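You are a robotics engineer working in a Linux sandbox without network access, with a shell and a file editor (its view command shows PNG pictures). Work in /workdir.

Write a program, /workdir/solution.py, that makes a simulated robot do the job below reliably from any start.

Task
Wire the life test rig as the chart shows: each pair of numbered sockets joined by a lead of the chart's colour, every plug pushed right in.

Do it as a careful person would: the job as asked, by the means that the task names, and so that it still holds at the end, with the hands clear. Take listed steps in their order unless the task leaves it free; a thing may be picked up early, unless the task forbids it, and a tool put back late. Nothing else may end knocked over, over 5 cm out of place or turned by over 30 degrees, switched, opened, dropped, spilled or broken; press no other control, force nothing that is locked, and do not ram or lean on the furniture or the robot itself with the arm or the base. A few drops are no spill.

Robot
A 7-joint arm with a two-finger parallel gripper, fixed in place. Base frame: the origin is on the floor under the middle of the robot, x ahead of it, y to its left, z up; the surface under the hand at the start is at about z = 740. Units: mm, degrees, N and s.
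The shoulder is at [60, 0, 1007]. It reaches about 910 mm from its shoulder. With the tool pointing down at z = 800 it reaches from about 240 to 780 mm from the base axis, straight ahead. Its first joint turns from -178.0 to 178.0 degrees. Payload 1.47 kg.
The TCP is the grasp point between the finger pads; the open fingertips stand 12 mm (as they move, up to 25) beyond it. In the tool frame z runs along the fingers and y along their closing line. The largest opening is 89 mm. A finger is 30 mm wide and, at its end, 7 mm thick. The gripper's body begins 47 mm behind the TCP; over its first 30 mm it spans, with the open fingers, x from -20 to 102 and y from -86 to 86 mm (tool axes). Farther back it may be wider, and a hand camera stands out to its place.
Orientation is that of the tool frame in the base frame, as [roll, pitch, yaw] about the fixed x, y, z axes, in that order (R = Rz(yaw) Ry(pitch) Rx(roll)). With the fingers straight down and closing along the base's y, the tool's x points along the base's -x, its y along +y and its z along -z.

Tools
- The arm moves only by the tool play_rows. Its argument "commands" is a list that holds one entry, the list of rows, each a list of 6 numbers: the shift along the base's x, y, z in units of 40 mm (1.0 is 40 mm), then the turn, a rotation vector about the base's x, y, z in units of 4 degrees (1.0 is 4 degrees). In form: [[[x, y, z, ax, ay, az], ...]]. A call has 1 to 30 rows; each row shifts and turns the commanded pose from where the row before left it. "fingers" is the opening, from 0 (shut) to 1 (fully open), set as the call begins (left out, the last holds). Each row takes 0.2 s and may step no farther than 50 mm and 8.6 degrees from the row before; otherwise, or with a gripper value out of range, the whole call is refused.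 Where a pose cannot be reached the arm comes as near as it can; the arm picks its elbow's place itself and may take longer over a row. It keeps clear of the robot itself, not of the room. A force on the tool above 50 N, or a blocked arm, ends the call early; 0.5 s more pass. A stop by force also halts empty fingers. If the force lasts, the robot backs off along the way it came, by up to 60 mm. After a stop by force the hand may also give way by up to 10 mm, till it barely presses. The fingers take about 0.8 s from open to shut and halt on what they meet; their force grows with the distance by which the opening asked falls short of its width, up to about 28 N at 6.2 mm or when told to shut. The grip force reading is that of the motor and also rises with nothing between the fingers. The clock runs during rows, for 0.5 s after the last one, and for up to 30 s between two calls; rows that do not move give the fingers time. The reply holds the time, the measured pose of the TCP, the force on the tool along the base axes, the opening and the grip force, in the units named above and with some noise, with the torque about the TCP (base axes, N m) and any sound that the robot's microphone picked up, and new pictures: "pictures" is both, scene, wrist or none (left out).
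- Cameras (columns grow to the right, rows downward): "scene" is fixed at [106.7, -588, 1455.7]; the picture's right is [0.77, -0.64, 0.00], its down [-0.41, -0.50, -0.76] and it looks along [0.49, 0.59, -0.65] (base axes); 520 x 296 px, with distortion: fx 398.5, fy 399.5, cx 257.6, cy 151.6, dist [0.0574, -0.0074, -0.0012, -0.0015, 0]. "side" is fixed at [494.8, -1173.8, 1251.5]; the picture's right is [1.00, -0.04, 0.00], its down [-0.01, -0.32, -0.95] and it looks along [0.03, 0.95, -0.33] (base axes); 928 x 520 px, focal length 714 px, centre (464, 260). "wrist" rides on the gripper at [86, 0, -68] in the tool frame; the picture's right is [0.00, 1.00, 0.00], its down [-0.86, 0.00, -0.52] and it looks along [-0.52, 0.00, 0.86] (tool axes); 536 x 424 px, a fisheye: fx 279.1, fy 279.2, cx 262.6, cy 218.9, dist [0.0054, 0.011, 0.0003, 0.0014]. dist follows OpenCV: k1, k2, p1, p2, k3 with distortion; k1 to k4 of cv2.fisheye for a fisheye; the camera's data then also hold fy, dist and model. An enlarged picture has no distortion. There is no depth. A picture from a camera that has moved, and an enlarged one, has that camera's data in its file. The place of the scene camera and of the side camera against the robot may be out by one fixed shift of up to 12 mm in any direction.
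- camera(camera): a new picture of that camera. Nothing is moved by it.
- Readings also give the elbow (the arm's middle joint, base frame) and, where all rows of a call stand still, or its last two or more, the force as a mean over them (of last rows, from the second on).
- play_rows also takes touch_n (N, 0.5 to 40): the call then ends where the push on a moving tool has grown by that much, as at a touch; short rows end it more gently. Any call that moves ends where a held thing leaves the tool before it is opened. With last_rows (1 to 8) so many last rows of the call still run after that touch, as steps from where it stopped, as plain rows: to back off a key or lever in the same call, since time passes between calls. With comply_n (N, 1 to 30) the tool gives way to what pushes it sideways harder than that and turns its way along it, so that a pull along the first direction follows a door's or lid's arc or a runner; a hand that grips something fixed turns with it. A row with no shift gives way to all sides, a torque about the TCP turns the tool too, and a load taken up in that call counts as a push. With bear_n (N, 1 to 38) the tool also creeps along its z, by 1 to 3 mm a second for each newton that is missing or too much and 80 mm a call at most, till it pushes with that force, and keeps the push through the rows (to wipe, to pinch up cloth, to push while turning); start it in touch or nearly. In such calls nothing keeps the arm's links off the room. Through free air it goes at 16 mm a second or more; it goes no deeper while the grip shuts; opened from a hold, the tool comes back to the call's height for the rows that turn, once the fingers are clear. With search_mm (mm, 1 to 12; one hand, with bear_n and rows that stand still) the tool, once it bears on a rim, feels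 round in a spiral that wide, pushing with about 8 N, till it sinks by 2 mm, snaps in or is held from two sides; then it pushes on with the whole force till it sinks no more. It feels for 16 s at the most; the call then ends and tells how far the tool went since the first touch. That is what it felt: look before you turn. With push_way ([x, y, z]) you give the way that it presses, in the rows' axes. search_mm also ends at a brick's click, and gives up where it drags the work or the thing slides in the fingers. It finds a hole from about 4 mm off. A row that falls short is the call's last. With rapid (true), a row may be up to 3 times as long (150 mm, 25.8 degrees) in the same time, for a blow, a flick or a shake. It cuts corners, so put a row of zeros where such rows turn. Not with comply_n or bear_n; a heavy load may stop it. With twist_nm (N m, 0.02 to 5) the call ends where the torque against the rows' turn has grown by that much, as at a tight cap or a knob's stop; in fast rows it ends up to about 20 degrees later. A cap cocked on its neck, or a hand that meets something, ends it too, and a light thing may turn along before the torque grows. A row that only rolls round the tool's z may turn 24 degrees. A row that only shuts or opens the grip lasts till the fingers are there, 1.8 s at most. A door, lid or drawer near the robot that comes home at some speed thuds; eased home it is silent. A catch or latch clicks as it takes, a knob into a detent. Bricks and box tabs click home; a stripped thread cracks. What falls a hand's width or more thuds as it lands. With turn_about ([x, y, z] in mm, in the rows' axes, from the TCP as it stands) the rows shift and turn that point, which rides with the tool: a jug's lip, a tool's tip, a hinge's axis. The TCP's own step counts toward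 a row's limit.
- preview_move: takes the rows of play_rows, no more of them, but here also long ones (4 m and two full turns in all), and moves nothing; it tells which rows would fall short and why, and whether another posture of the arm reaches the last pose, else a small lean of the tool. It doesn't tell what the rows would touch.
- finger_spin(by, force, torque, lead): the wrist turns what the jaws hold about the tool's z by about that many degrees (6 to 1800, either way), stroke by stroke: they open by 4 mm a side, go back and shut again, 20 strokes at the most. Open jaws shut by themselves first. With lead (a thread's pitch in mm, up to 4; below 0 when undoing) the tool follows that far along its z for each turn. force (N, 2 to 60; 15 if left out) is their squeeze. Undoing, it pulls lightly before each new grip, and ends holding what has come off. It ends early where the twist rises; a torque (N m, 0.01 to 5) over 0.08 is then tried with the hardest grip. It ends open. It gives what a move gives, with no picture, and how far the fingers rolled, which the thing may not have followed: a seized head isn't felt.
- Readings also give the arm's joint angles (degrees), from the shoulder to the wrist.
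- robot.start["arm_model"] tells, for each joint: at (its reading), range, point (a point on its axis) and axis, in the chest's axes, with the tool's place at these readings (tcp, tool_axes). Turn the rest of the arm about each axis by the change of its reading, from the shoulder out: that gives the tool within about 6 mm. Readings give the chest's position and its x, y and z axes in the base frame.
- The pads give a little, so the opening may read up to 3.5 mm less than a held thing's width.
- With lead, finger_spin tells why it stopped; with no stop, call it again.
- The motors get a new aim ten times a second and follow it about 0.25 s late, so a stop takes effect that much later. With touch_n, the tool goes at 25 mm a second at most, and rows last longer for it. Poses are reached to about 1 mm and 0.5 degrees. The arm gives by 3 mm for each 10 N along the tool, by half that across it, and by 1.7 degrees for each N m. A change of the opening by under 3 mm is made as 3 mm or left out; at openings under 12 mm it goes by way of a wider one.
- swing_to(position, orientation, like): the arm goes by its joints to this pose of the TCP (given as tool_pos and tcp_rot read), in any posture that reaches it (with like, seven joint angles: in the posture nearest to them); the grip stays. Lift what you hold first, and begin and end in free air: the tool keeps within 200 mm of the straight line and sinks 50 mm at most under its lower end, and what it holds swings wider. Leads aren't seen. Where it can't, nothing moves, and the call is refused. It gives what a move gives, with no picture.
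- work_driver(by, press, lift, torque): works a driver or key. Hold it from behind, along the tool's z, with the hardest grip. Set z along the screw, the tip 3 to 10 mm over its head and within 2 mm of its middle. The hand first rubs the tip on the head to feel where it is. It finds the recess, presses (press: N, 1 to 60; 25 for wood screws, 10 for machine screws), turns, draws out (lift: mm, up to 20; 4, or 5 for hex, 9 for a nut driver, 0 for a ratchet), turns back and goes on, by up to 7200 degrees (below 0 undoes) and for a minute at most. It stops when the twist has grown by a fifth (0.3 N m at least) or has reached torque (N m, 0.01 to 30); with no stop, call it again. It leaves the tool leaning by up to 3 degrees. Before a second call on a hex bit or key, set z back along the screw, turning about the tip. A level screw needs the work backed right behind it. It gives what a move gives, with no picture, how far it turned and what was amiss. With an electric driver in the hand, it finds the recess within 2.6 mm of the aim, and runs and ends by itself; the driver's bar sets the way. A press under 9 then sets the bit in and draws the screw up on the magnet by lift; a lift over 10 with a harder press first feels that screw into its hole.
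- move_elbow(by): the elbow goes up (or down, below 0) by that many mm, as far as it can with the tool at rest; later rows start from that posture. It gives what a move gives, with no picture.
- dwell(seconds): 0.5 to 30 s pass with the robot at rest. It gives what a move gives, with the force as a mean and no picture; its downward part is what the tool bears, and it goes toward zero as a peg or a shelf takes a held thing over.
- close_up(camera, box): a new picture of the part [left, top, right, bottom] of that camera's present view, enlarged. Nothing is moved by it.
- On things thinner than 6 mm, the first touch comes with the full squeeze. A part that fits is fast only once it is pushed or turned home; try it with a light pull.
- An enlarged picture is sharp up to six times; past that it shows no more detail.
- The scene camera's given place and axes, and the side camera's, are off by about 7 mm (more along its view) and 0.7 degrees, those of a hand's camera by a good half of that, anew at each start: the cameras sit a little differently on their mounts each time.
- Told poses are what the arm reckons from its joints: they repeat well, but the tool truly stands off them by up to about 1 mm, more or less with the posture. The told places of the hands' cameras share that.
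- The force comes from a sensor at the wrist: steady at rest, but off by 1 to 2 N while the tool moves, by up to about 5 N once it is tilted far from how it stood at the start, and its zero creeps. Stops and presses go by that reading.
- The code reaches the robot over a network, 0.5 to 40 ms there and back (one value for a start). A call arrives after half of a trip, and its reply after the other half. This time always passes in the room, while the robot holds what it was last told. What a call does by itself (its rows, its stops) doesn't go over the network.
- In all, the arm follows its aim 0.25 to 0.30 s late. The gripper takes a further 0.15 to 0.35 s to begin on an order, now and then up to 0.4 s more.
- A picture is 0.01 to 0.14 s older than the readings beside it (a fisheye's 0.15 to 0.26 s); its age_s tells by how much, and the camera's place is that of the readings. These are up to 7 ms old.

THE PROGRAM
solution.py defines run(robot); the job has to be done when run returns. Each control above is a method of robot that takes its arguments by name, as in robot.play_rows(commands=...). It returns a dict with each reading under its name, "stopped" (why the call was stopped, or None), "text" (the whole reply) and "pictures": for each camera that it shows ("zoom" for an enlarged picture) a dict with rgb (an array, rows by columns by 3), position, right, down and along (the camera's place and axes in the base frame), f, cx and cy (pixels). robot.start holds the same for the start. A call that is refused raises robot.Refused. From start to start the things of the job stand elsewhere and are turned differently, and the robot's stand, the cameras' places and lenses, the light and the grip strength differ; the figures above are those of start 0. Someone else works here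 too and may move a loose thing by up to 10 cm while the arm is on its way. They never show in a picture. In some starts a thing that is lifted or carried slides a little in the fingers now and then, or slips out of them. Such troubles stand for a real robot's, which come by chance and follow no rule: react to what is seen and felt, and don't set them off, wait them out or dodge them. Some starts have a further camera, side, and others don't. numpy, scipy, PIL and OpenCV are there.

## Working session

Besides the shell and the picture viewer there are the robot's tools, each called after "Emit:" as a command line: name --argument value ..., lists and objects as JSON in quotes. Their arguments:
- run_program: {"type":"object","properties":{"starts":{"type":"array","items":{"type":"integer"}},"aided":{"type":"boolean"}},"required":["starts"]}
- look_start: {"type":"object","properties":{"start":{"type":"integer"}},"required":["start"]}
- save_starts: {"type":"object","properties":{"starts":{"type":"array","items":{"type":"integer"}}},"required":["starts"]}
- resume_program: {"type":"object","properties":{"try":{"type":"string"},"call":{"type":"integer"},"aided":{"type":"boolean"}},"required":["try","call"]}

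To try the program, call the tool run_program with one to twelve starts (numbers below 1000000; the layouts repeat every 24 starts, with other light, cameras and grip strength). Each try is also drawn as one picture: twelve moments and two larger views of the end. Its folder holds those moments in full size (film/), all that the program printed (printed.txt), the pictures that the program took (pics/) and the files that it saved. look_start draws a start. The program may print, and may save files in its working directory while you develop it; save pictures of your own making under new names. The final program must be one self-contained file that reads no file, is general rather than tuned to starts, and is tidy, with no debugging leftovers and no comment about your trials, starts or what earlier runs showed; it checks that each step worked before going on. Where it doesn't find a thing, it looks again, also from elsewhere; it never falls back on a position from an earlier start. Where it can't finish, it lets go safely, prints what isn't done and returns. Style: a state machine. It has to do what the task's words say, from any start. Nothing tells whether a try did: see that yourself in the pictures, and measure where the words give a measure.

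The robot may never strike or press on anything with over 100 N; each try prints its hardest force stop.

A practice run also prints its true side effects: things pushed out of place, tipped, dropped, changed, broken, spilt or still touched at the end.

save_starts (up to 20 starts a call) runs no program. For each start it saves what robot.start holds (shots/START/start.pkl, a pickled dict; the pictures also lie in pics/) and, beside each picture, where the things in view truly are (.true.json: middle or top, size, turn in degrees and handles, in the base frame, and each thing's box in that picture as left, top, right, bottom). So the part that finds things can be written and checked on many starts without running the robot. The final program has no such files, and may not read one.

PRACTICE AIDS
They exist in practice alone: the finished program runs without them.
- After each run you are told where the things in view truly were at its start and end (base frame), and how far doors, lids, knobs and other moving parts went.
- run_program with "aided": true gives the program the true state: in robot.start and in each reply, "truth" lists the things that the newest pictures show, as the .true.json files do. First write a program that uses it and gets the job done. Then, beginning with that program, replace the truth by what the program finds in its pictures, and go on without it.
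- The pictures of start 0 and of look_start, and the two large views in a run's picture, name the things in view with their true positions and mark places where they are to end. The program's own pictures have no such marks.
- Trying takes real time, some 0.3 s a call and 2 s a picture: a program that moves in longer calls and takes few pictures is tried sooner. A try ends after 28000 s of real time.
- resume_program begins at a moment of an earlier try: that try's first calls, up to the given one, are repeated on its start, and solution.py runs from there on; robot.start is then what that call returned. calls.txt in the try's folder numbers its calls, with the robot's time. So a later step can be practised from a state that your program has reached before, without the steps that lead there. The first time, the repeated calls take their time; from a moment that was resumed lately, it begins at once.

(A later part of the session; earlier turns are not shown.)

```bash
cd /workdir/dev && cat src/35_colour.py src/45_plugs.py
```

```text
# ---------------------------------------------------------------- colours

def table_colour(view):
    """The colour of the bare table in front of the rig."""
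    points = plane([0, 0, 0], [1, 0, 0], [0, 1, 0], np.arange(-140, -20, 4), np.arange(-250, 250, 4))
    pixels = view.sample(view.rgb, points).reshape(-1, 3)
    return np.median(pixels[pixels.any(1)], 0) + 4.0


def colour_shares(rgb, table):
    """For each lead colour, a map of how much of each pixel has it (0 to 1)."""
    def hue(colour):
        return colour / colour.sum(-1, keepdims=True) - 1 / 3

    seen = hue((cv2.GaussianBlur(rgb.astype(np.float32), (0, 0), 0.5) + 4) / table)
    pure = hue(np.array([LEAD_COLOURS[name] for name in COLOURS]))
    size = np.linalg.norm(pure, axis=1)
    along = seen @ (pure.T / size)
    shares = np.clip(along / size, 0, 1) * (along == along.max(-1, keepdims=True))
    return {name: shares[..., i].astype(np.float32) for i, name in enumerate(COLOURS)}


class Sight:
    """A view of the table, with a map for each lead colour."""

    def __init__(self, view, table):
        self.view, self.shares = view, colour_shares(view.rgb, table)

    def sample(self, colour, points):
        return self.view.sample(self.shares[colour], points)

    def joins(self, colour, a, b, gap=0):
        """Whether this colour runs from point a to point b, with breaks of at most gap pixels."""
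        mask = cv2.dilate((self.shares[colour] > 0.2).astype(np.uint8), np.ones((gap + 1,) * 2, np.uint8))
        pieces = cv2.connectedComponents(mask)[1]
        u, v = np.clip(self.view.project([a, b]).round().astype(int), 0, np.array(mask.shape[::-1]) - 1).T
        return pieces[v[0], u[0]] == pieces[v[1], u[1]] != 0


# ---------------------------------------------------------------- seeing leads

def bevelled_box(half, bevel):
    signs = np.array(list(itertools.product((-1, 1), repeat=3)))
    return np.concatenate([signs * (np.array(half) - bevel * (1 - keep)) for keep in np.eye(3)])


def rod(start, end, start_radius, end_radius):
    around = np.linspace(0, 2 * np.pi, 8, endpoint=False)
    return np.concatenate([np.c_[np.full(8, x), radius * np.cos(around), radius * np.sin(around)]
                           for x, radius in ((start, start_radius), (end, end_radius))])


def disc(diameter):
    return cv2.getStructuringElement(cv2.MORPH_ELLIPSE, (diameter, diameter))


# The parts of a plug, about the middle of its body, with x toward the pin. The foot of the
# pin mirrors the body's colour, so it is left out.
BODY = bevelled_box([PLUG_LENGTH / 2, PLUG_WIDTH / 2, PLUG_WIDTH / 2], 2.4)
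PIN = rod(PLUG_LENGTH / 2 + 1, PLUG_LENGTH / 2 + PIN_LENGTH, 2.0, 2.0)
COLOURED_PARTS = (BODY, rod(-PLUG_LENGTH / 2, -PLUG_LENGTH / 2 - 7, 3.5, 2.3),
                  rod(-PLUG_LENGTH / 2 - 7, -PLUG_LENGTH / 2 - 16, 1.9, 1.9))
PADS = [bevelled_box([15.5, 10, 20], 0.0) + [0, side * 14.8, 5] for side in (-1, 1)]


@dataclass
class Hold:
    """A place where a lead can be taken: a plug's body, or a stretch of cable."""
    colour: str
    place: np.ndarray
    heading: float        # toward the pin, or along the cable toward its nearer plug
    is_plug: bool
    doubt: float
    clutter: float = 0.0  # mm2 of other things where the fingers come down
    on_top: bool = False  # no other lead lies across this one


def silhouette(view, parts, place, axes, pixels, softness):
    """How much of each pixel is covered by convex parts that have this place and these axes."""
    distances = []
    for part in parts:
        corners = view.project(part @ axes.T + place)
        hull = corners[cv2.convexHull(corners.astype(np.float32), returnPoints=False)[:, 0]]
        edges = np.roll(hull, -1, 0) - hull
        normals = edges[:, ::-1] * [1, -1] / (np.linalg.norm(edges, axis=1, keepdims=True) + 1e-9)
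        distances.append((pixels @ normals.T - (hull * normals).sum(1)).max(1))
    return 0.5 - 0.5 * np.tanh(np.min(distances, 0) / softness)


def slant(view, place):
    """How far from straight down the camera looks at place."""
    way = place - view.place
    return np.degrees(np.arctan2(np.hypot(*way[:2]), -way[2]))


def inside(place, area):
    """Whether place lies in area (low X, high X, low Y, high Y)."""
    return area[0] <= place[0] <= area[1] and area[2] <= place[1] <= area[3]


def clutter(sight, hold):
    """The area of other leads where the fingers come down beside hold; plugs count tenfold."""
    axes, along, across = turn_z(hold.heading), np.arange(-33, 22), np.arange(-31, 32)
    points = plane([*hold.place[:2], CABLE_WIDTH], axes[:, 0], axes[:, 1], along, across)
    other = sum(sight.sample(colour, points) for colour in COLOURS) > 0.4
    if hold.is_plug:
        pixels = sight.view.project(points).reshape(-1, 2)
        other &= silhouette(sight.view, COLOURED_PARTS, hold.place, axes, pixels, 3.0).reshape(other.shape) < 0.15
    weighted = other + 9 * cv2.morphologyEx(other.astype(np.uint8), cv2.MORPH_OPEN, disc(10))
    return int(weighted[10:-10, abs(abs(across) - 14) <= 5].sum())


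def find_lumps(sight, colour, area):
    """The places in area where this colour is too wide for a cable."""
    xs, ys = np.arange(area[0] - 30, area[1] + 30), np.arange(area[2] - 30, area[3] + 30)
    points = plane([0, 0, PLUG_WIDTH / 2], [1, 0, 0], [0, 1, 0], xs, ys)
    solid = cv2.morphologyEx(np.minimum(sight.sample(colour, points), 0.6), cv2.MORPH_OPEN, disc(9))
    bulk = cv2.GaussianBlur(solid * (solid > 0.35), (0, 0), 7)
    around = cv2.blur(solid, (91, 91))
    peaks = (bulk == cv2.dilate(bulk, disc(9))) & (bulk > 0.2) & (bulk > 3 * around)
    return [place for place in points[peaks] if inside(place, area)]


def fit_lying_plug(sight, colour, place):
    """The plug that best explains the lump of colour about place, or None if none does."""
    view, offsets = sight.view, np.arange(-32, 33, 1.25)
    points = plane(place, [1, 0, 0], [0, 1, 0], offsets, offsets)
    pixels, seen = view.project(points).reshape(-1, 2), sight.sample(colour, points).ravel()
    seen = np.clip(seen / max(np.percentile(seen, 96), 0.1), 0, 1)
    softness = 1.2 + 0.3 * view.focal[0] / np.linalg.norm(place - view.place)

    def cover(x, softness=softness):
        return silhouette(view, COLOURED_PARTS, np.r_[x[:2], place[2]], turn_z(x[2]), pixels, softness)

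    def fit(heading):
        return least_squares(lambda x: cover(x) - seen, [*place[:2], heading], x_scale=[1, 1, 4],
                             loss="soft_l1", f_scale=0.3, xtol=1e-4, max_nfev=12)

    first = min(range(0, 360, 20), key=lambda a: ((cover([*place[:2], a]) - seen) ** 2).sum())
    best = min(fit(first), fit(first + 180), key=lambda result: result.cost)
    nearby = cover(best.x, 3 * softness)
    misfit = (best.fun ** 2 * (nearby > 0.05)).sum() / max(nearby.sum(), 1.0)
    if misfit > 0.14 or nearby.sum() < 50:
        return None
    plug = Hold(colour, np.r_[best.x[:2], place[2]], wrap(best.x[2]), True, 10 * misfit + slant(view, place) / 30)
    plug.clutter = clutter(sight, plug)
    return plug


def find_plugs(sight, colour, area):
    """The plugs of one colour that lie on the table within area."""
    fits = [fit_lying_plug(sight, colour, place) for place in find_lumps(sight, colour, area)]
    plugs = distinct([plug for plug in fits if plug])
    for plug, other in itertools.permutations(plugs, 2):
        plug.on_top |= sight.joins(colour, plug.place, other.place)
    return plugs


def distinct(plugs):
    """The plugs, each once, by its best sighting."""
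    kept = []
    for plug in sorted(plugs, key=lambda plug: plug.doubt):
        same = [other for other in kept if np.linalg.norm((plug.place - other.place)[:2]) < 12]
        if same:
            same[0].on_top |= plug.on_top
        else:
            kept.append(plug)
    return kept


def follow_cable(sight, colour, start, length):
    """Holds on the cable that leads away from start. The best are this length along it."""
    offsets = np.arange(-length - 90, length + 91)
    points = plane([*start[:2], CABLE_WIDTH / 2], [1, 0, 0], [0, 1, 0], offsets, offsets)
    mask = (sight.sample(colour, points) > 0.25).astype(np.uint8)
    passable = cv2.dilate(mask, disc(7))
    reached = passable * (np.hypot(*np.meshgrid(offsets, offsets)) < 12)
    along = np.full(mask.shape, np.inf)
    for distance in range(12, length + 90, 2):
        along[(reached > 0) & np.isinf(along)] = distance
        reached = cv2.dilate(reached, disc(5)) & passable
    thick = cv2.dilate(cv2.morphologyEx(mask, cv2.MORPH_OPEN, disc(9)), disc(15))
    cable = (mask > 0) & (thick == 0) & np.isfinite(along)
    places, along, holds = points[cable], along[cable], []
    for place in places[::12]:
        near = np.linalg.norm(places - place, axis=1) < 13
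        middle = places[near].mean(0)
        spread, ways = np.linalg.eigh(np.cov((places[near] - middle)[:, :2].T, ddof=0))
        if spread[1] > 30 and spread[0] < 5:
            way = ways[:, 1] * -np.sign((places[near] - middle)[:, :2] @ ways[:, 1] @ along[near])
            doubt = abs(along[near].mean() - length) / 15 + slant(sight.view, middle) / 30
            holds.append(Hold(colour, middle, np.degrees(np.arctan2(way[1], way[0])), False, doubt))
            holds[-1].clutter = clutter(sight, holds[-1])
    return holds


def plug_gap(sight, colour, number):
    """The gap between the panel and the plug of this colour in a socket, or None if it has none."""
    xs = np.arange(10, -60, -0.5)
    points = plane(socket_place(number) + [0, 0, 3], [1, 0, 0], [0, 1, 0], xs, np.r_[-4.5, -3.5, 3.5, 4.5])
    seen = np.minimum(sight.sample(colour, points) / 0.6, 1).mean(1)
    gaps = np.arange(-3, PIN_LENGTH, 0.5)
    body = [seen[(xs < -gap) & (xs > -gap - PLUG_LENGTH)].mean() for gap in gaps]
    edge = [seen[(xs < -gap) & (xs > -gap - 4)].mean() - seen[(xs > -gap) & (xs < 4 - gap)].mean() for gap in gaps]
    best = np.argmax(np.add(body, edge))
    return gaps[best] if body[best] > 0.55 else None


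def fit_held_plug(sight, colour, hand, grip):
    """The grip (x, z and pitch of the plug in the tool's frame) that is seen, or None."""
    view, share, axes = sight.view, sight.shares[colour], tool_axes(hand)
    plateau = cv2.dilate(cv2.GaussianBlur(share, (0, 0), 2), np.ones((15, 15), np.uint8))
    rows, columns = np.mgrid[0:share.shape[0]:2, share.shape[1] // 4:share.shape[1] * 3 // 4:3]
    pixels = np.c_[columns.ravel(), rows.ravel()]
    seen = np.minimum(share / np.maximum(plateau, 0.4), 1)[rows, columns].ravel()

    def cover(x, softness):
        turn = axes @ Rotation.from_euler("yz", [x[2], x[4]], degrees=True).as_matrix()
        place = hand[:3] + axes @ [x[0], x[3], x[1]]
        return (silhouette(view, [BODY], place, turn, pixels, softness)
                * (1 - silhouette(view, [PIN], place, turn, pixels, softness)))

    def residuals(x, softness):
        return np.r_[(cover(x, softness) - seen) * weight, (x - np.r_[grip, 0, 0]) * [0, 0.5, 0.2, 0, 0.5]]

    x, weight = np.r_[grip, 0.0, 0.0], 1.0
    for softness in (12.0, 4.0, 2.5):
        x = least_squares(residuals, x, args=(softness,), loss="soft_l1", f_scale=0.3,
                          xtol=1e-4, max_nfev=15).x
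        middle = hand[:3] + axes[:, 1] * x[3]
        tail = rod(x[0] - 40, x[0] - PLUG_LENGTH / 2 + 2, 3.8, 3.8) + [0, 0, x[1] - 2]
        weight = 1 - silhouette(view, [*PADS, tail], middle, axes, pixels, 1.0)
    nearby = cover(x, 16.0)
    misfit = (((cover(x, 2.5) - seen) * weight) ** 2 * (nearby > 0.05)).sum() / max(nearby.sum(), 1.0)
    return x[:3] if misfit < 0.1 and nearby.sum() > 500 else None
```

```bash
cd /workdir/dev && cat src/50_grasp.py src/60_arm.py
```

```text
# ---------------------------------------------------------------- planning a grasp

FINGER_REACH = 25.0      # from the TCP to the tips of nearly shut fingers
APPROACH_OPENING = 23.0
PLUG_AHEAD = 6.0         # from the TCP to the middle of a held plug's body


def hand_outline(opening):
    """Points on the outside of the fingers, the gripper's body and its camera (tool frame)."""
    heights = np.arange(0, 72, 3.0)
    half = np.interp(heights, [0, 9, 10, 42, 45, 55, 65, 71], [7, 7, 14, 14, 17, 29, 49, 55]) + opening / 2
    fingers = [(x, side * w, FINGER_REACH - h) for h, w in zip(heights, half)
               for x in (-15, 15) for side in (-1, 1)]
    body = itertools.product((-22, 45), (-70, 0, 70), [FINGER_REACH - 71])
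    camera = itertools.product((-55, 105), (-25, 25), [FINGER_REACH - 85])
    return np.array([*fingers, *body, *camera], float)


def clearance(p, chart_foot, taken):
    """How far the hand at pose p stays from the rig, the plugs in the taken sockets and the chart."""
    points = hand_outline(APPROACH_OPENING) @ tool_axes(p).T + p[:3]
    half = RIG_LENGTH / 2
    boxes = [([0, -half, -99], [RIG_DEPTH, half, RIG_HEIGHT]),
             ([15, -half, -99], [RIG_DEPTH - 3, half, RIG_PARTS_HEIGHT]),
             ([0, -half - 25, -99], [RIG_DEPTH, half + 25, 6])]
    boxes += [(place - [PLUG_LENGTH + 7, 14, 99], place + [0, 14, 10]) for place in map(socket_place, taken)]
    x, y, z = points.T
    slope = np.radians(CHART_SLOPE)
    before_chart = (np.interp(y, chart_foot[:, 1], chart_foot[:, 0]) - x) * np.sin(slope) + z * np.cos(slope)
    beside_chart = np.maximum(chart_foot[0, 1] - y, y - chart_foot[1, 1])
    return min(np.maximum(before_chart, beside_chart).min(),
               *(np.maximum(low - points, points - high).max(1).min() for low, high in boxes))


def grasp_pose(hold, roll):
    """The pose that takes hold with its heading toward the camera's side of the hand.

    Beside a plug, the fingertips stay above any cable that lies there."""
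    p = pose(*hold.place, hold.heading, roll)
    axes = tool_axes(p)
    lowest = CABLE_WIDTH + 0.7 if hold.is_plug and hold.clutter > 20 and abs(roll) < 8 else 0.8
    tips = lowest + (APPROACH_OPENING / 2 + 7) * abs(np.sin(np.radians(roll)))
    p[:3] -= axes @ [PLUG_AHEAD, 0, FINGER_REACH - (hold.place[2] - tips) / -axes[2, 2]]
    return p


def pin_in_tool(grip):
    """Where the tip of a held plug is in the tool's frame."""
    reach, pitch = PLUG_LENGTH / 2 + PIN_LENGTH, np.radians(grip[2])
    return np.array([grip[0] + reach * np.cos(pitch), 0, grip[1] - reach * np.sin(pitch)])


# ---------------------------------------------------------------- the arm

class Setback(Exception):
    """A step didn't go as it should."""


class Arm:
    """Moves the hand through poses given in self.frame and keeps the latest readings."""

    ROW_TIME, MAX_ROWS, TURN_PER_ROW = 0.2, 30, 8.0

    def __init__(self, robot):
        self.robot, self.frame, self.mount = robot, Frame(), np.zeros(6)
        model = robot.start["arm_model"]
        points, tool_z = np.array(model["point"]), np.array(model["tool_axes"])[2]
        wrist = np.array(model["tcp"]) - points[5]
        self.shoulder = points[1] + robot.start["chest position"]
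        self.span = np.linalg.norm(points[3] - points[1]) + np.linalg.norm(points[5] - points[3])
        self.hand_length = wrist @ tool_z
        self.hand_offset = np.linalg.norm(wrist - self.hand_length * tool_z)
        self.reply = robot.start
        self.aim = self.start_place, self.start_axes = self.measured()
        self.start_view = View(robot.start["pictures"]["wrist"], Frame())

    def measured(self):
        """The tool's place and axes in the base frame."""
        turn = Rotation.from_euler("xyz", self.reply["tcp_rot"], degrees=True)
        return np.array(self.reply["tool_pos"], float), turn.as_matrix()

    def bearing(self, point):
        """The direction from the shoulder to point."""
        way = point[:3] - self.frame.from_base(self.shoulder)
        return np.degrees(np.arctan2(way[1], way[0]))

    def as_pose(self, place, axes):
        """The pose in self.frame, with the heading unwound as the last joint is."""
        upright = self.frame.axes.T @ axes * [1, -1, -1]
        heading, pitch, roll = Rotation.from_matrix(upright).as_euler("ZYX", degrees=True)
        point = self.frame.from_base(place)
        wound = self.bearing(point) - self.reply["joint angles"][6]
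        return pose(*point, wound + wrap(heading - wound), roll, -pitch)

    @property
    def pose(self):
        return self.as_pose(*self.aim)

    @property
    def true_pose(self):
        return self.as_pose(*self.measured())

    @property
    def force(self):
        return np.array(self.reply["ft_force"]) @ self.frame.axes

    @property
    def width(self):
        return self.reply["width"]

    @property
    def grips_plug(self):
        return abs(self.width - PLUG_WIDTH) < 2.5 and self.reply["grip_force"] > 10

    @property
    def heard_snap(self):
        return "snap" in (self.reply.get("heard") or "")

    def unwound(self, p):
        """Pose p with the heading that keeps the last joint inside its range."""
        bearing = self.bearing(p)
        return pose(*p[:3], bearing + wrap(p[3] - bearing), *p[4:])

    def spare_reach(self, p):
        along = tool_axes(p)[:, 2]
        way = p[:3] - self.frame.from_base(self.shoulder)
        outward = way - (way @ along) * along
        wrist = way - self.hand_length * along - self.hand_offset * outward / np.linalg.norm(outward)
        return self.span - np.linalg.norm(wrist)

    def within_reach(self, p):
        """Pose p, leant outward as far as it takes to reach it."""
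        side = np.radians(self.bearing(p) - p[3])
        for lean in range(0, 70, 2):
            leant = p + pose(0, 0, 0, 0, lean * np.sin(side), lean * np.cos(side))
            if self.spare_reach(leant) > 20:
                break
        return leant

    def play(self, poses, rest=0, opening=None, **options):
        """One row to each pose, then rest rows. False if a touch that was asked for ended them."""
        if opening is not None:
            options["fingers"] = opening / FULL_OPENING
        aims = [(self.frame.to_base(p[:3]), self.frame.axes @ tool_axes(p)) for p in poses]
        aims += [aims[-1] if aims else self.aim] * rest
        for first in range(0, len(aims), self.MAX_ROWS):
            rows, aim = [], self.aim
            for place, axes in aims[first:first + self.MAX_ROWS]:
                turn = Rotation.from_matrix(axes @ aim[1].T).as_rotvec(degrees=True)
                rows.append([*((place - aim[0]) / 40).tolist(), *(turn / 4).tolist()])
                aim = place, axes
            self.reply = self.robot.play_rows(commands=[rows], **options)
            self.aim = aim
            if self.reply["stopped"] and options.keys() & {"touch_n", "bear_n"}:
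                self.aim = self.measured()
                return False
            self.check_arrival()
        return True

    def check_arrival(self):
        if self.reply["stopped"] or np.linalg.norm(self.measured()[0] - self.aim[0]) > 30:
            self.aim = self.measured()
            raise Setback(self.reply["stopped"] or "the arm fell short")

    def move(self, *waypoints, speed=200.0, rest=0, **options):
        """Go through the waypoints in straight lines, easing in and out at each."""
        poses, start = [], self.pose
        for end in map(self.unwound, waypoints):
            change = end - start
            rows = max(np.linalg.norm(change[:3]) / (speed * self.ROW_TIME),
                       (abs(change[3]) + np.linalg.norm(change[4:])) / self.TURN_PER_ROW)
            shares = np.cumsum([0.5] + [1.0] * int(rows) + [0.5])
            poses += [start + change * share / shares[-1] for share in shares]
            start = end
        return self.play(poses, rest, **options)

    def swing(self, p):
        """Go by the joints to pose p, with the elbow straight above the arm."""
        p = self.unwound(p)
        bearing = self.bearing(p)
        place, axes = self.frame.to_base(p[:3]), self.frame.axes @ tool_axes(p)
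        self.reply = self.robot.swing_to(
            position=place.tolist(),
            orientation=Rotation.from_matrix(axes).as_euler("xyz", degrees=True).tolist(),
            like=[float(bearing + self.frame.yaw), 10, 0, 100, 0, 70, float(bearing - p[3])])
        self.aim = place, axes
        self.check_arrival()

    def raise_elbow(self):
        """Rows let the elbow drift sideways; bring it back before a joint reaches its end."""
        if abs(self.reply["joint angles"][2]) > 10:
            self.swing(self.pose)

    def picture(self, camera="wrist"):
        return self.robot.camera(camera=camera)["pictures"][camera]

    def view(self):
        return View(self.picture(), self.frame, self.mount)

    def close_view(self, point, half_size):
        """An enlarged view about point, half_size pixels of the wrist picture each way."""
        p = self.true_pose
        tool_point = (point - p[:3]) @ tool_axes(p)
        u, v = self.start_view.project(self.start_place + self.start_axes @ tool_point)
        box = [int(u - half_size), int(v - half_size), int(u + half_size), int(v + half_size)]
        return View(self.robot.close_up(camera="wrist", box=box)["pictures"]["zoom"], self.frame, self.mount)
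```

```bash
cd /workdir/dev && cat src/70_job.py
```

```text
# ---------------------------------------------------------------- the job

TRAVEL_HEIGHT = 135.0    # the empty hand clears the rig
HANG_HEIGHT = 430.0      # a lead hanging from the hand clears the rig
LAY_LINE = -85.0         # where a lead's free end is laid down before the panel
BEHIND_RIG = (RIG_DEPTH + 5, 450, -600, 600)
BEFORE_RIG = (-280, -8, -520, 560)
ON_TABLE = (-200, 400, -520, 520)
SETBACKS_ALLOWED = 10    # for each link, and for getting ready


class Job:
    """The state machine: each state is a method that returns the next one.

    A lead is taken by one plug, lifted over the rig and laid out along the panel on the way
    to its first socket; then its other plug is picked off the table. A lead that offers no
    plug to take is first laid out by its cable."""

    def __init__(self, robot):
        self.arm = Arm(robot)
        self.links = []        # (colour, lower socket, higher socket), from right to left
        self.link = None       # the one in hand
        self.taken = set()     # sockets that have their plug
        self.home = set()      # those whose plug is right in
        self.misses = []       # places where a grasp has failed
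        self.setbacks = Counter()

    def run(self):
        state = self.find_rig
        while state:
            try:
                state = state()
            except (Setback, self.arm.robot.Refused) as setback:
                print(f"{state.__name__}: {setback}")
                self.setbacks[self.link] += 1
                state = self.recover if self.setbacks[self.link] < 2 * SETBACKS_ALLOWED else None
        self.report()

    # ------------------------------------------------------------ helpers

    def hop(self, p, **options):
        """Take the empty hand over everything to pose p."""
        arm = self.arm
        waypoints = [arm.within_reach(pose(*q[:2], TRAVEL_HEIGHT, *q[3:]))
                     for q in (arm.pose, p) if q[2] < TRAVEL_HEIGHT]
        arm.move(*waypoints, p, rest=2, **options)

    def look_from(self, p, opening=FULL_OPENING):
        self.hop(self.arm.within_reach(p), opening=opening)
        return Sight(self.arm.view(), self.table)

    def look_before_rig(self, y):
        sight = self.look_from(camera_at(-20 - self.sidestep, y + self.sidestep, 300, 0))
        self.arm.raise_elbow()
        return sight

    def look_behind_rig(self, y):
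        return self.look_from(camera_at(190 - self.sidestep, y + self.sidestep, 300, 0, 16))

    @property
    def sidestep(self):
        """After a setback, things are looked at from a little elsewhere."""
        return (0, 25, -15, 40)[self.setbacks[self.link] % 4]

    def anchor(self, link):
        """The place of the link's plug that is in, if just one is."""
        numbers = self.taken.intersection(link[1:])
        return socket_place(numbers.pop()) - [PLUG_LENGTH / 2, 0, 0] if len(numbers) == 1 else None

    def plan_grasp(self, hold):
        """The cost and pose of the most upright grasp that fits, or None."""
        misses = sum(np.linalg.norm(place - hold.place) < 10 for place in self.misses)
        if misses > 1 or hold.clutter > 300:
            return None
        for roll in sorted(range(-24, 25, 2) if hold.is_plug else range(-4, 5, 2), key=abs):
            p = grasp_pose(hold, roll)
            room = clearance(p, self.chart_foot, self.taken)
            if room > 4 and self.arm.spare_reach(p) > 8:
                return hold.doubt + abs(roll) / 4 + hold.clutter / 30 + max(0, 15 - room) / 10 + 4 * misses, p
        return None

    def best_of(self, holds):
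        """The hold that is easiest to take, or None."""
        plans = [(plan[0], i) for i, hold in enumerate(holds) if (plan := self.plan_grasp(hold))]
        return holds[min(plans)[1]] if plans else None

    def in_socket(self, sight, place):
        """Whether what seems to lie at place is a plug in a socket."""
        seen = sight.view.at_height(place, SOCKET_HEIGHT)
        return seen[0] > -PLUG_LENGTH - 10 and any(abs(seen[1] - socket_place(n)[1]) < 12 for n in self.taken)

    def loose(self, sight, colour, place):
        """Whether what lies at place is neither in a socket nor joined to one."""
        anchors = [self.anchor(link) for link in self.links if link[0] == colour]
        return not (place[0] < RIG_DEPTH and self.in_socket(sight, place)
                    or any(sight.joins(colour, anchor, place, 6) for anchor in anchors if anchor is not None))

    # ------------------------------------------------------------ getting ready

    def find_rig(self):
        arm, pictures = self.arm, self.arm.robot.start["pictures"]
        arm.frame = guess_rig([arm.picture("scene"), arm.picture()] if self.setbacks[None]
                              else [pictures["scene"], pictures["wrist"]])
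        shoulder = arm.frame.from_base(arm.shoulder)
        self.side = 1 if shoulder[1] < 0 else -1
        aside = 0.3 * (-84 - shoulder[0]) + self.sidestep
        arm.swing(camera_at(-170 - self.sidestep, shoulder[1] + self.side * aside, 320, 180))
        arm.play([], rest=2, opening=FULL_OPENING)
        match = match_socket_row(arm.view())
        if match is None:
            raise Setback("the row of sockets isn't seen")
        arm.frame = arm.frame.moved(*match)
        self.table = table_colour(arm.view())
        return self.calibrate

    def calibrate(self):
        arm, pictures = self.arm, []
        for y, heading in ((230, 160), (300, 90), (-120, 90), (120, -90), (-300, -90), (-230, -160)):
            arm.move(camera_at(-125, self.side * y + self.sidestep, 190, self.side * heading), rest=2)
            pictures.append(arm.picture())
        fit = fit_rig_and_mount(pictures, arm.frame)
        if fit is None:
            raise Setback("the views of the sockets don't agree")
        arm.frame, arm.mount = fit
        return self.touch_table

    def touch_table(self):
        arm = self.arm
        spot = pose(LAY_LINE, -self.side * 120 + self.sidestep, FINGER_REACH, -self.side * 90)
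        arm.move(spot + pose(0, 0, 14), rest=1, opening=PLUG_WIDTH)
        if arm.move(spot - pose(0, 0, 14), speed=6, touch_n=3) or arm.true_pose[2] > FINGER_REACH + 10:
            raise Setback("the table isn't felt")
        arm.frame = arm.frame.moved([0, 0, arm.true_pose[2] - FINGER_REACH - 0.2], 0)
        arm.move(spot + pose(0, 0, 150), opening=FULL_OPENING)
        return self.read_chart

    def read_chart(self):
        arm, readings = self.arm, []
        for x, y, z in ((20, 0, 300), (50, 30, 280), (0, -50, 330), (70, -30, 300), (20, 60, 260)):
            arm.move(camera_at(x, y + self.sidestep, z, -self.side * 160, -30), rest=2)
            view = arm.view()
            foot = find_chart_foot(view, self.table)
            links = None if foot is None else read_chart(view, foot, self.table)
            if links and set(links) in readings:
                arm.swing(camera_at(-20, -self.side * 170, 300, 0))
                self.chart_foot, self.links = foot, sorted(links, key=lambda link: -link[2])
                return self.survey
            readings.append(set(links or ()))
        raise Setback("the chart can't be read")

    # ------------------------------------------------------------ choosing what to take

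    def survey(self):
        """Look over the sockets and check the plugs that are in."""
        self.sides = (1, -1) if self.arm.pose[1] > 0 else (-1, 1)
        self.sights = [self.look_before_rig(170 * side) for side in self.sides]
        for link in self.links:
            for number in self.taken.intersection(link[1:]):
                sight = min(self.sights, key=lambda sight: slant(sight.view, socket_place(number)))
                gap = plug_gap(sight, link[0], number)
                if (gap is None or gap > 2 or number not in self.home) and self.setbacks[link] < SETBACKS_ALLOWED:
                    self.link, self.socket = link, number
                    return self.inspect_plug
        return self.choose_link

    def choose_link(self):
        todo = [link for link in self.links
                if not self.taken.issuperset(link[1:]) and self.setbacks[link] < SETBACKS_ALLOWED]
        if not todo:
            return self.park
        for self.link in todo:
            if self.anchor(self.link) is not None:
                return self.find_second_plug
        self.link = todo[0]
        behind = [self.look_behind_rig(-200 * side) for side in self.sides]
        self.sights = [(sight, BEFORE_RIG) for sight in self.sights] + [(sight, BEHIND_RIG) for sight in behind]
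        first_links = {link[0]: link for link in reversed(todo)}
        choices = []
        for colour, link in first_links.items():
            plugs = distinct([plug for sight, area in self.sights for plug in find_plugs(sight, colour, area)
                              if self.loose(sight, colour, plug.place)])
            turn = self.links.index(link) - self.links.index(todo[0])
            for plug in plugs:
                if plan := self.plan_grasp(plug):
                    choices.append(((plug.place[0] > 0, turn > 1, not plug.on_top, turn, plan[0]), link, plug))
        rank, link, self.hold = min(choices, key=lambda choice: choice[0], default=((True, True), None, None))
        if rank[0] and (rank[1] or rank[2] and link != todo[0]):
            return self.find_cable
        self.link, self.socket = link, link[2]
        return self.look_closely

    def find_second_plug(self):
        colour, anchor = self.link[0], self.anchor(self.link)
        (self.socket,) = set(self.link[1:]) - self.taken
        self.sights = []
        for look, aside, area in ((self.look_before_rig, 150, BEFORE_RIG), (self.look_before_rig, -80, BEFORE_RIG),
                                  (self.look_behind_rig, 0, BEHIND_RIG)):
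            sight = look(anchor[1] + aside)
            self.sights.append((sight, area))
            self.hold = self.best_of([plug for plug in find_plugs(sight, colour, area) if plug.place[0] < 0
                                      and not self.in_socket(sight, plug.place)
                                      and sight.joins(colour, anchor, plug.place, 6)])
            if self.hold:
                return self.look_closely
        return self.find_cable

    def find_cable(self):
        """No plug can be taken: find a stretch of cable near one."""
        colour, anchor, holds = self.link[0], self.anchor(self.link), []
        for sight, area in self.sights:
            starts = [(place, 50) for place in find_lumps(sight, colour, ON_TABLE)
                      if not (place[0] < 0 and self.in_socket(sight, place))
                      and self.loose(sight, colour, place) == (anchor is None)]
            if anchor is not None and not starts:
                starts = [(sight.view.at_height(anchor, 0), 200)]
            holds += [hold for start in starts for hold in follow_cable(sight, colour, *start) if inside(hold.place, area)]
        self.hold = self.best_of(holds)
        if self.hold is None:
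            raise Setback(f"no {colour} lead is seen that can be taken")
        if anchor is None:
            self.socket = self.link[2]
        return self.look_closely

    def look_closely(self):
        """Find the hold again from just above it; it may have been moved."""
        for _ in range(3):
            before = self.hold
            sight = self.look_from(self.plan_grasp(before)[1] + pose(0, 0, 60), APPROACH_OPENING)
            x, y, _ = before.place
            if before.is_plug:
                holds = find_plugs(sight, before.colour, (x - 15, x + 15, y - 15, y + 15))
            else:
                holds = follow_cable(sight, before.colour, before.place, 0)
                for hold in holds:
                    hold.heading += 180 * (abs(wrap(hold.heading - before.heading)) > 90)
            self.hold = self.best_of(holds)
            if self.hold is None:
                break
            if np.linalg.norm(self.hold.place - before.place) < 15 and abs(wrap(self.hold.heading - before.heading)) < 25:
                return self.grasp
        self.misses.append(before.place)
        raise Setback(f"the {before.colour} lead can't be taken where it was seen")

    # ------------------------------------------------------------ handling a lead

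    def grasp(self):
        arm, hold = self.arm, self.hold
        p = self.plan_grasp(hold)[1]
        self.misses.append(hold.place)
        arm.move(p + pose(0, 0, 22), rest=1)
        arm.move(p, speed=25, rest=1, touch_n=5)
        if arm.true_pose[2] > p[2] + 5:
            raise Setback("something is under the fingers")
        arm.play([], rest=4, opening=0)
        if not (arm.grips_plug if hold.is_plug else arm.width < CABLE_WIDTH + 1):
            arm.play([], rest=3, opening=APPROACH_OPENING)
            raise Setback(f"the fingers didn't close on just the {hold.colour} lead")
        self.grip = np.array([PLUG_AHEAD, (hold.place - arm.true_pose[:3]) @ tool_axes(p)[:, 2], 0.0])
        return self.carry_lead if self.anchor(self.link) is None else self.bring_plug

    def carry_lead(self):
        """Lift the lead clear, and let its free end down on the table to the left of the socket."""
        arm, here = self.arm, self.arm.pose
        y = min(socket_place(self.socket)[1] + 250, RIG_LENGTH / 2 + 20)
        lift = [arm.within_reach(pose(*here[:2], z, here[3])) for z in (TRAVEL_HEIGHT, HANG_HEIGHT)]
        arm.move(here + pose(0, 0, 30), *lift, speed=130)
        arm.move(arm.within_reach(pose(LAY_LINE, y + 25, HANG_HEIGHT, -90)), speed=130, rest=3)
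        arm.move(*(arm.within_reach(pose(LAY_LINE, y + along, z, -90))
                   for along, z in ((25, 335), (-40, 275), (-140, 190), (-230, 110), (-285, 80))), speed=130)
        return self.check_grip if self.hold.is_plug else self.put_down

    def bring_plug(self):
        arm, here = self.arm, self.arm.pose
        arm.move(pose(*here[:2], 80 if here[0] < 0 else TRAVEL_HEIGHT, *here[3:]), speed=120)
        if not self.hold.is_plug:
            return self.put_down
        arm.move(pose(LAY_LINE - 25, (here[1] + socket_place(self.socket)[1]) / 2, 80, arm.unwound(here)[3] / 2), speed=120)
        return self.check_grip

    def put_down(self):
        """Lay what is held on the free table to the left of the link, to be taken anew."""
        arm, here = self.arm, self.arm.pose
        anchor = self.anchor(self.link)
        y = min(socket_place(self.link[2])[1] + (60 if anchor is None else 180), RIG_LENGTH / 2)
        spot = pose(LAY_LINE - 15, y, FINGER_REACH + 4, -90 if anchor is None else 70)
        self.hold = None
        arm.move(pose(*spot[:2], here[2], spot[3]), spot + pose(0, 0, 25), speed=120)
        arm.move(spot, speed=25, touch_n=3)
        arm.play([], rest=3, opening=APPROACH_OPENING)
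        self.setbacks[self.link] += 1
        return self.survey

    def check_grip(self):
        """See how the plug sits in the fingers; it may have slid."""
        arm, colour = self.arm, self.link[0]
        arm.move(pose(-55, socket_place(self.socket)[1], 80), speed=120, rest=2)
        if not arm.grips_plug:
            raise Setback("the plug has left the fingers")
        hand = arm.true_pose
        view = arm.close_view(hand[:3] + tool_axes(hand) @ [PLUG_AHEAD + 6, 0, 20], 75)
        grip = fit_held_plug(Sight(view, self.table), colour, hand, self.grip)
        if grip is None or not (0 < grip[0] < 16 and 10 < grip[1] < 25 and abs(grip[2]) < 12):
            return self.put_down
        self.grip = grip
        return self.insert

    def pin_depth(self):
        hand = self.arm.true_pose
        return (hand[:3] + tool_axes(hand) @ pin_in_tool(self.grip))[0]

    def insert(self):
        arm = self.arm
        tilt = np.sign(self.grip[2]) * max(abs(self.grip[2]) - 4, 0)
        aligned = pose(*socket_place(self.socket), 0, 0, -tilt)
        aligned[:3] -= tool_axes(aligned) @ pin_in_tool(self.grip)
        for search in (4, 8):
            arm.move(aligned - pose(12, 0, 0), speed=80)
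            arm.move(aligned - pose(3, 0, 0), speed=25, rest=1)
            arm.play([], rest=4, bear_n=22, search_mm=search, push_way=arm.frame.axes[:, 0].tolist())
            if arm.heard_snap or self.pin_depth() > PIN_LENGTH / 2 - 1:
                self.taken.add(self.socket)
                if arm.heard_snap:
                    self.home.add(self.socket)
                arm.play([], rest=3, opening=APPROACH_OPENING)
                return self.withdraw if self.socket in self.home else self.push_home
        arm.move(aligned - pose(15, 0, 0), aligned + pose(-25, 0, 40), speed=60)
        return self.put_down

    def behind_plug(self, gap):
        """The pose with the fingers this far behind the shoulders of a plug that is home."""
        return pose(*socket_place(self.socket)) + pose(-PLUG_LENGTH - 15 - gap, 0, FINGER_REACH - 8)

    def push_home(self):
        """Press on the plug's shoulders, with the fingers loosely round its cable."""
        arm = self.arm
        arm.move(self.behind_plug(16), speed=50)
        arm.play([], rest=3, opening=8)
        arm.move(self.behind_plug(-35), speed=8, touch_n=38)
        if arm.heard_snap:
            self.home.add(self.socket)
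        arm.move(self.behind_plug(8), speed=50)
        arm.play([], rest=3, opening=APPROACH_OPENING)
        return self.withdraw

    def withdraw(self):
        self.arm.move(self.arm.pose + pose(-2, 0, 40), speed=100)
        return self.find_second_plug if self.socket in self.home and self.anchor(self.link) is not None else self.survey

    def inspect_plug(self):
        """Look closely at a plug that may not be right in."""
        place = socket_place(self.socket)
        gap = plug_gap(self.look_from(camera_at(-25, place[1] + self.sidestep / 2, 190, 0)), self.link[0], self.socket)
        self.setbacks[self.link] += 1
        self.home.discard(self.socket)
        if gap is None:
            self.taken.discard(self.socket)
        elif gap <= 2:
            self.home.add(self.socket)
        else:
            self.hop(self.behind_plug(16) + pose(0, 0, 30), opening=APPROACH_OPENING)
            return self.push_home
        return self.survey

    # ------------------------------------------------------------ setbacks and the end

    def recover(self):
        """Free the hand and begin again from what is seen."""
        arm = self.arm
        if arm.grips_plug and self.hold:
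            return self.put_down
        arm.play([], rest=3, opening=max(arm.width, APPROACH_OPENING))
        arm.move(arm.within_reach(pose(*arm.pose[:2], max(arm.pose[2], 200), arm.pose[3])), speed=100)
        if self.links:
            return self.survey
        return self.find_rig if self.setbacks[None] < SETBACKS_ALLOWED else None

    def park(self):
        self.hop(pose(-100, 0, 300), opening=FULL_OPENING)
        return None

    def report(self):
        undone = [f"{colour} {a}-{b}" for colour, a, b in self.links if not self.home.issuperset((a, b))]
        if not self.links:
            print("Not done: nothing is wired, as the rig or its chart couldn't be made out.")
        elif undone:
            print("Not done:", ", ".join(undone))
        else:
            print("All leads are wired as the chart shows.")


def run(robot):
    Job(robot).run()
```

```bash
cd /workdir/dev && cat dbg.py mkres.py t_push.py runlog.py pic.py tile.py; ls; ls /workdir; cat src/40_chart.py
```

```text
# ======== development hooks
import pickle as _pk, time as _tm, functools as _ft
np.set_printoptions(precision=1,suppress=True,linewidth=200,legacy='1.25')
_LOG=[]; _OUT=[]; _SEEN=[]; _print=print
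def _say(*a): _OUT.append(' '.join(str(x) for x in a))
def print(*a): _say('!!',*a); _SEEN.append('!')
_KEEP=('table','grip','link','links','chart_foot','taken','home','misses','setbacks','socket','side')
class _Rob:
    def __init__(s,r): s._r=r; s.start=r.start; s.Refused=r.Refused; s.n=0; s.job=None
    def __getattr__(s,k):
        f=getattr(s._r,k)
        def g(**kw):
            r=f(**kw); s.n+=1; j=s.job
            e=dict(n=s.n,call=k,kw=kw,state=getattr(j,'_state',''),reply={a:b for a,b in r.items() if a!='pictures'},
                   pics={c:{a:b for a,b in p.items() if a!='rgb'} for c,p in r.get('pictures',{}).items()},
                   frame=(j.arm.frame.origin,j.arm.frame.yaw),mount=j.arm.mount,hand=j.arm.true_pose,
                   job=_pk.loads(_pk.dumps({a:getattr(j,a,None) for a in _KEEP})),hold=dict(vars(j.hold)) if getattr(j,'hold',None) else None)
            _LOG.append(e)
            if (r.get('stopped') or r.get('heard')) and e['state']!='touch_table': _say('   #%d'%s.n,(r.get('stopped') or '')[8:70],'|',r.get('heard'),r.get('the tool went since the first touch',''),r.get('ft_force',''))
            return r
        return g
def _spy(name,fmt):
    f=globals()[name]
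    def g(*a):
        r=f(*a); t=fmt(a,r)
        if t: _say('  ',t)
        return r
    globals()[name]=g
_spy('fit_held_plug',lambda a,r:f'grip seen {r} exp {a[3]}')
_GAPS=[]
_spy('plug_gap',lambda a,r:_GAPS.append((a[2],r)))
def _wrap(name):
    f=getattr(Job,name)
    @_ft.wraps(f)
    def g(job):
        a=job.arm; rob=a.robot; n=rob.n; job._state=name; x=''; _GAPS.clear(); _SEEN.append(name)
        try: return f(job)
        finally:
            h=getattr(job,'hold',None)
            if name in('choose_link','find_second_plug','look_closely','find_cable') and h:
                pl=job.plan_grasp(h); x=f'{job.link} {"plug" if h.is_plug else "CABLE"} {h.place[:2]} h={h.heading:.0f} d={h.doubt:.1f} clut={h.clutter} top={h.on_top} roll={pl and pl[1][4]}'
            if name=='grasp': x=f'w={a.width} z={a.true_pose[2]:.1f}'
            if name in('insert','push_home'): x=f'{job.socket} depth {job.pin_depth():.1f} pose {a.true_pose[2:]}'
            if name in('grasp','insert'): x+=f' J {np.round(a.reply["joint angles"]).astype(int)[[0,2,6]]}'
            if _GAPS: x='gaps '+' '.join(f'{k}:{g}' for k,g in sorted(_GAPS,key=lambda t:t[0]))
            if name=='touch_table': x=f'{a.frame.origin} {a.frame.yaw:.2f} {a.mount}'
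            _say(f'#{n+1}-{rob.n} t={a.reply["time_s"]:.0f} {name} {x}')
    setattr(Job,name,g)
for _n in 'find_rig calibrate touch_table read_chart survey choose_link find_second_plug find_cable look_closely grasp carry_lead bring_plug put_down check_grip insert push_home withdraw inspect_plug recover park'.split(): _wrap(_n)
def _go(job):
    t0=_tm.time()
    try: job.run()
    finally:
        open('trace.txt','w').write('\n'.join(_OUT)); _pk.dump(_LOG,open('calls.pkl','wb')); c=Counter(_SEEN)
        _print('home',len(job.home),{k:c[k] for k in('find_cable','put_down','push_home','inspect_plug','recover') if c[k]},'real %.0f s'%(_tm.time()-t0))
def run(robot):
    rob=_Rob(robot); job=Job(rob); rob.job=job; _go(job)
import sys,pickle,numpy as np
from collections import Counter
R,n=sys.argv[1],int(sys.argv[2])
e=[e for e in pickle.load(open(f'/workdir/runs/{R}/calls.pkl','rb')) if e['n']==n][0]
st=pickle.load(open(f'/workdir/shots/{int(R.split("start")[1])%24}/start.pkl','rb'))
w={k:(v.tolist() if hasattr(v,'tolist') else v) for k,v in st['pictures']['wrist'].items() if k!='rgb'}; w['rgb']=None
np.set_printoptions(precision=6,legacy='1.25')
print(f'''
from numpy import array
def resumed(robot):
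    rob=_Rob(robot); real=robot.start; rob.n={n}
    rob.start=dict(real,arm_model={st['arm_model']},pictures=dict(wrist={w}),tool_pos={st['tool_pos']},tcp_rot={st['tcp_rot']})
    job=Job(rob); rob.job=job; a=job.arm; a.reply=real; a.aim=a.measured()
    a.frame=Frame({e['frame'][0]!r},{e['frame'][1]}); a.mount={e['mount']!r}''')
for k,v in e['job'].items(): print(f'    job.{k}={v!r}')
print(f"    job.hold=Hold(**{e['hold']!r})" if e['hold'] else '    job.hold=None')
print('    return job')
def run(robot):
    np.set_printoptions(precision=1)
    job=resumed(robot); arm=job.arm; S=socket_place(job.socket)
    def st(t):
        r=arm.reply; _print(t,'tcp',arm.true_pose[:3]-job.behind_plug(0)[:3],'ang',arm.true_pose[3:],'f',arm.force,'tq',np.array(r['wrist_torque'])@arm.frame.axes*100,r.get('heard') or '',(r['stopped'] or '')[15:50])
    arm.move(job.behind_plug(16),speed=50); arm.play([],rest=3,opening=8)
    p=job.behind_plug(5); arm.move(p,speed=15,rest=2); f0=arm.force; ref=arm.true_pose; st('start')
    for i in range(16):
        f=arm.force-f0; t=arm.true_pose
        p=p+pose(2.2,0.3*f[1],0.3*f[2]+0.8*(ref[2]-t[2])+0.5,0,0,-0.8*t[5])
        arm.play([p],rest=1); st(p-job.behind_plug(0))
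        if arm.force[0]<-42 or arm.heard_snap: break
from lib import *
import pickle,glob,json
from tile import tile
np.set_printoptions(precision=2,suppress=True,linewidth=200)
def rundirs(pat): return sorted(glob.glob(f'/workdir/runs/{pat}*'),key=lambda r:(r.split('_start')[0],int(r.split('start')[1].split('_')[0])))
def pictures(R,kind=None):
    L=pickle.load(open(R+'/calls.pkl','rb')); files=[f for f in sorted(glob.glob(R+'/pics/*.png'),key=lambda f:int(f.split('/')[-1].split('_')[0])) if not f.split('/')[-1].startswith('000')]
    E=[e for e in L if e['pics']]; files=files[len(files)-len(E):]
    for e,f in zip(E,files):
        c,p=list(e['pics'].items())[0]
        if kind and c!=kind: continue
        p=dict(p,rgb=cv2.imread(f)[:,:,::-1].copy()); e['file']=f
        yield e,View(p,Frame(*e['frame']),e['mount'])
from runlog import *
import sys
# pic.py scale cols run:call ...
ims=[];lab=[]
for a in sys.argv[3:]:
    r,*ns=a.split(':'); R=rundirs(r)[0]; P={e['n']:(e,v) for e,v in pictures(R)}
    for n in ns:
        k=min((k for k in P if k>=int(n)),default=max(P)); im=P[k][1].rgb[:,:,::-1]
        ims.append(cv2.resize(im,None,fx=float(sys.argv[1]),fy=float(sys.argv[1]),interpolation=cv2.INTER_CUBIC)); lab.append(f'{r[-7:]} #{k} {P[k][0]["state"]}')
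tile(ims,int(sys.argv[2]),'t.png',lab)
import sys, cv2, numpy as np
def tile(ims,cols,out,labels=None):
    h=max(i.shape[0] for i in ims); w=max(i.shape[1] for i in ims)
    M=np.zeros((h*((len(ims)+cols-1)//cols),w*cols,3),np.uint8)
    for i,im in enumerate(ims):
        im=im.copy()
        if labels: cv2.putText(im,str(labels[i]),(4,16),0,0.5,(255,0,255),1)
        M[(i//cols)*h:(i//cols)*h+im.shape[0],(i%cols)*w:(i%cols)*w+im.shape[1]]=im
    cv2.imwrite(out,M)
if __name__=='__main__':
    cols=int(sys.argv[1]); sc=float(sys.argv[2]); fs=sys.argv[3:]
    tile([cv2.resize(cv2.imread(f),None,fx=sc,fy=sc,interpolation=cv2.INTER_AREA if sc<1 else cv2.INTER_CUBIC) for f in fs],cols,'/workdir/dev/t.png',[f.split('/')[-1] for f in fs])
ba.py
ba0.pkl
base.py
build.sh
cam.py
coarse.py
coarse2.py
d1.py
d2.py
d3.py
d4.py
d5.py
d6.py
d7.py
d8.py
d9.py
dbg.py
lib.py
m_scene_0.png
m_scene_1.png
m_side_0.png
m_side_1.png
m_wrist_0.png
m_wrist_1.png
m_wrist_2.png
mkres.py
mont.py
pic.py
rect.py
res.py
runlog.py
show.py
src
src_v1
t.png
t0.png
t1.png
t_ins.py
t_push.py
t_survey.py
tile.py
two.py
__pycache__
dev
pics
runs
shots
solution.py
start0
# ---------------------------------------------------------------- reading the chart

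def find_chart_foot(view, table):
    """The right and left end of the line on which the white chart stands, or None."""
    step = 2.0
    xs, ys = np.arange(RIG_DEPTH + 50, 600, step), np.arange(-450, 450, step)
    seen = (view.sample(view.rgb, plane([0, 0, 0], [1, 0, 0], [0, 1, 0], xs, ys)) + 4) / table
    bright = seen.min(2) > 1.2 * np.median(seen[:50, :, 1])
    white = (bright & (seen[..., 2] > 1.08 * seen[..., 0])).astype(np.uint8)
    count, labels, stats, _ = cv2.connectedComponentsWithStats(
        cv2.morphologyEx(white, cv2.MORPH_OPEN, np.ones((4, 4), np.uint8)))
    if count < 2:
        return None
    sheet = labels == 1 + stats[1:, cv2.CC_STAT_AREA].argmax()
    y, x = ys[sheet.any(0)], xs[sheet.argmax(0)][sheet.any(0)]
    on_line = np.zeros(len(y), bool)
    for i, j in itertools.combinations(range(0, len(y), 15), 2):
        near = np.abs(x - x[i] - (y - y[i]) * (x[j] - x[i]) / (y[j] - y[i])) < 4
        if near.sum() > on_line.sum() and abs(x[j] - x[i]) < y[j] - y[i]:
            on_line = near
    if on_line.sum() * step < 200:
        return None
    ends = y[on_line][[0, -1]]
    return np.c_[np.polyval(np.polyfit(y[on_line], x[on_line], 1), ends), ends, [0, 0]]


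def find_dot_row(grey):
    """The diagram's row of evenly spaced dots, from socket 1 on, or None."""
    dots = dark_discs(grey, 7.0, 0.3)
    best = (SOCKETS - 2, None)
    for first, last in itertools.permutations(dots, 2):
        span = last - first
        if span[0] > 0.6 * grey.shape[1] and abs(span[1]) < 0.06 * span[0]:
            row = np.linspace(first, last, SOCKETS)
            score = np.exp(-(np.linalg.norm(row[:, None] - dots, axis=-1).min(1) / 6) ** 2).sum()
            if score > best[0]:
                best = (score, row)
    return best[1]


def read_chart(view, foot, table):
    """The chart's links as (colour, lower socket, higher socket), or None.

    In the diagram each link is a coloured line that runs down from one socket's dot,
    across, and up to the other's."""
    across = (foot[0] - foot[1]) / np.linalg.norm(foot[0] - foot[1])
    slope = np.radians(CHART_SLOPE)
    up = np.cross([0, 0, 1], across) * np.cos(slope) + [0, 0, np.sin(slope)]
    points = plane(foot[1], up, across, np.arange(170, 0, -0.5),
                   np.arange(0, np.linalg.norm(foot[0] - foot[1]), 0.5))
    sheet = view.sample(view.rgb, points)
    dots = find_dot_row(sheet.max(2).astype(np.float32))
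    if dots is None:
        return None

    pitch = 20
    step = (dots[-1] - dots[0]) / (SOCKETS - 1) / pitch
    grid = plane(dots[0], [-step[1], step[0]], step, np.arange(5 * pitch),
                 np.arange(-pitch, SOCKETS * pitch)).astype(np.float32)
    diagram = cv2.remap(sheet, grid[..., 0], grid[..., 1], cv2.INTER_LINEAR)
    paper = np.percentile(diagram.reshape(-1, 3), 70, axis=0) + 4
    inks = np.dstack([cv2.dilate(share, np.ones((5, 5), np.uint8))
                      for share in colour_shares(diagram, paper).values()])
    inked = inks.max(2) > 0.15
    stubs = [inks[8:15, pitch * number].sum(0).argmax() for number in range(1, SOCKETS + 1)]

    def link_score(a, b):
        colour = stubs[a - 1]
        drawn = inked * np.where(inks.argmax(2) == colour, 1.0, 0.7)
        lines = [np.r_[drawn[8:depth, [a * pitch, b * pitch]].ravel(), drawn[depth, a * pitch:b * pitch]]
                 for depth in range(14, len(drawn))]
        return max(line.mean() - 0.03 * (line == 0).sum() for line in lines) if stubs[b - 1] == colour else 0

    scores = {pair: link_score(*pair) for pair in itertools.combinations(range(1, SOCKETS + 1), 2)}
    links, used = [], set()
    for pair in sorted(scores, key=scores.get, reverse=True):
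        if scores[pair] > 0.7 and used.isdisjoint(pair):
            links.append((COLOURS[stubs[pair[0] - 1]], *pair))
            used.update(pair)
    return links if len(used) == SOCKETS else None
```

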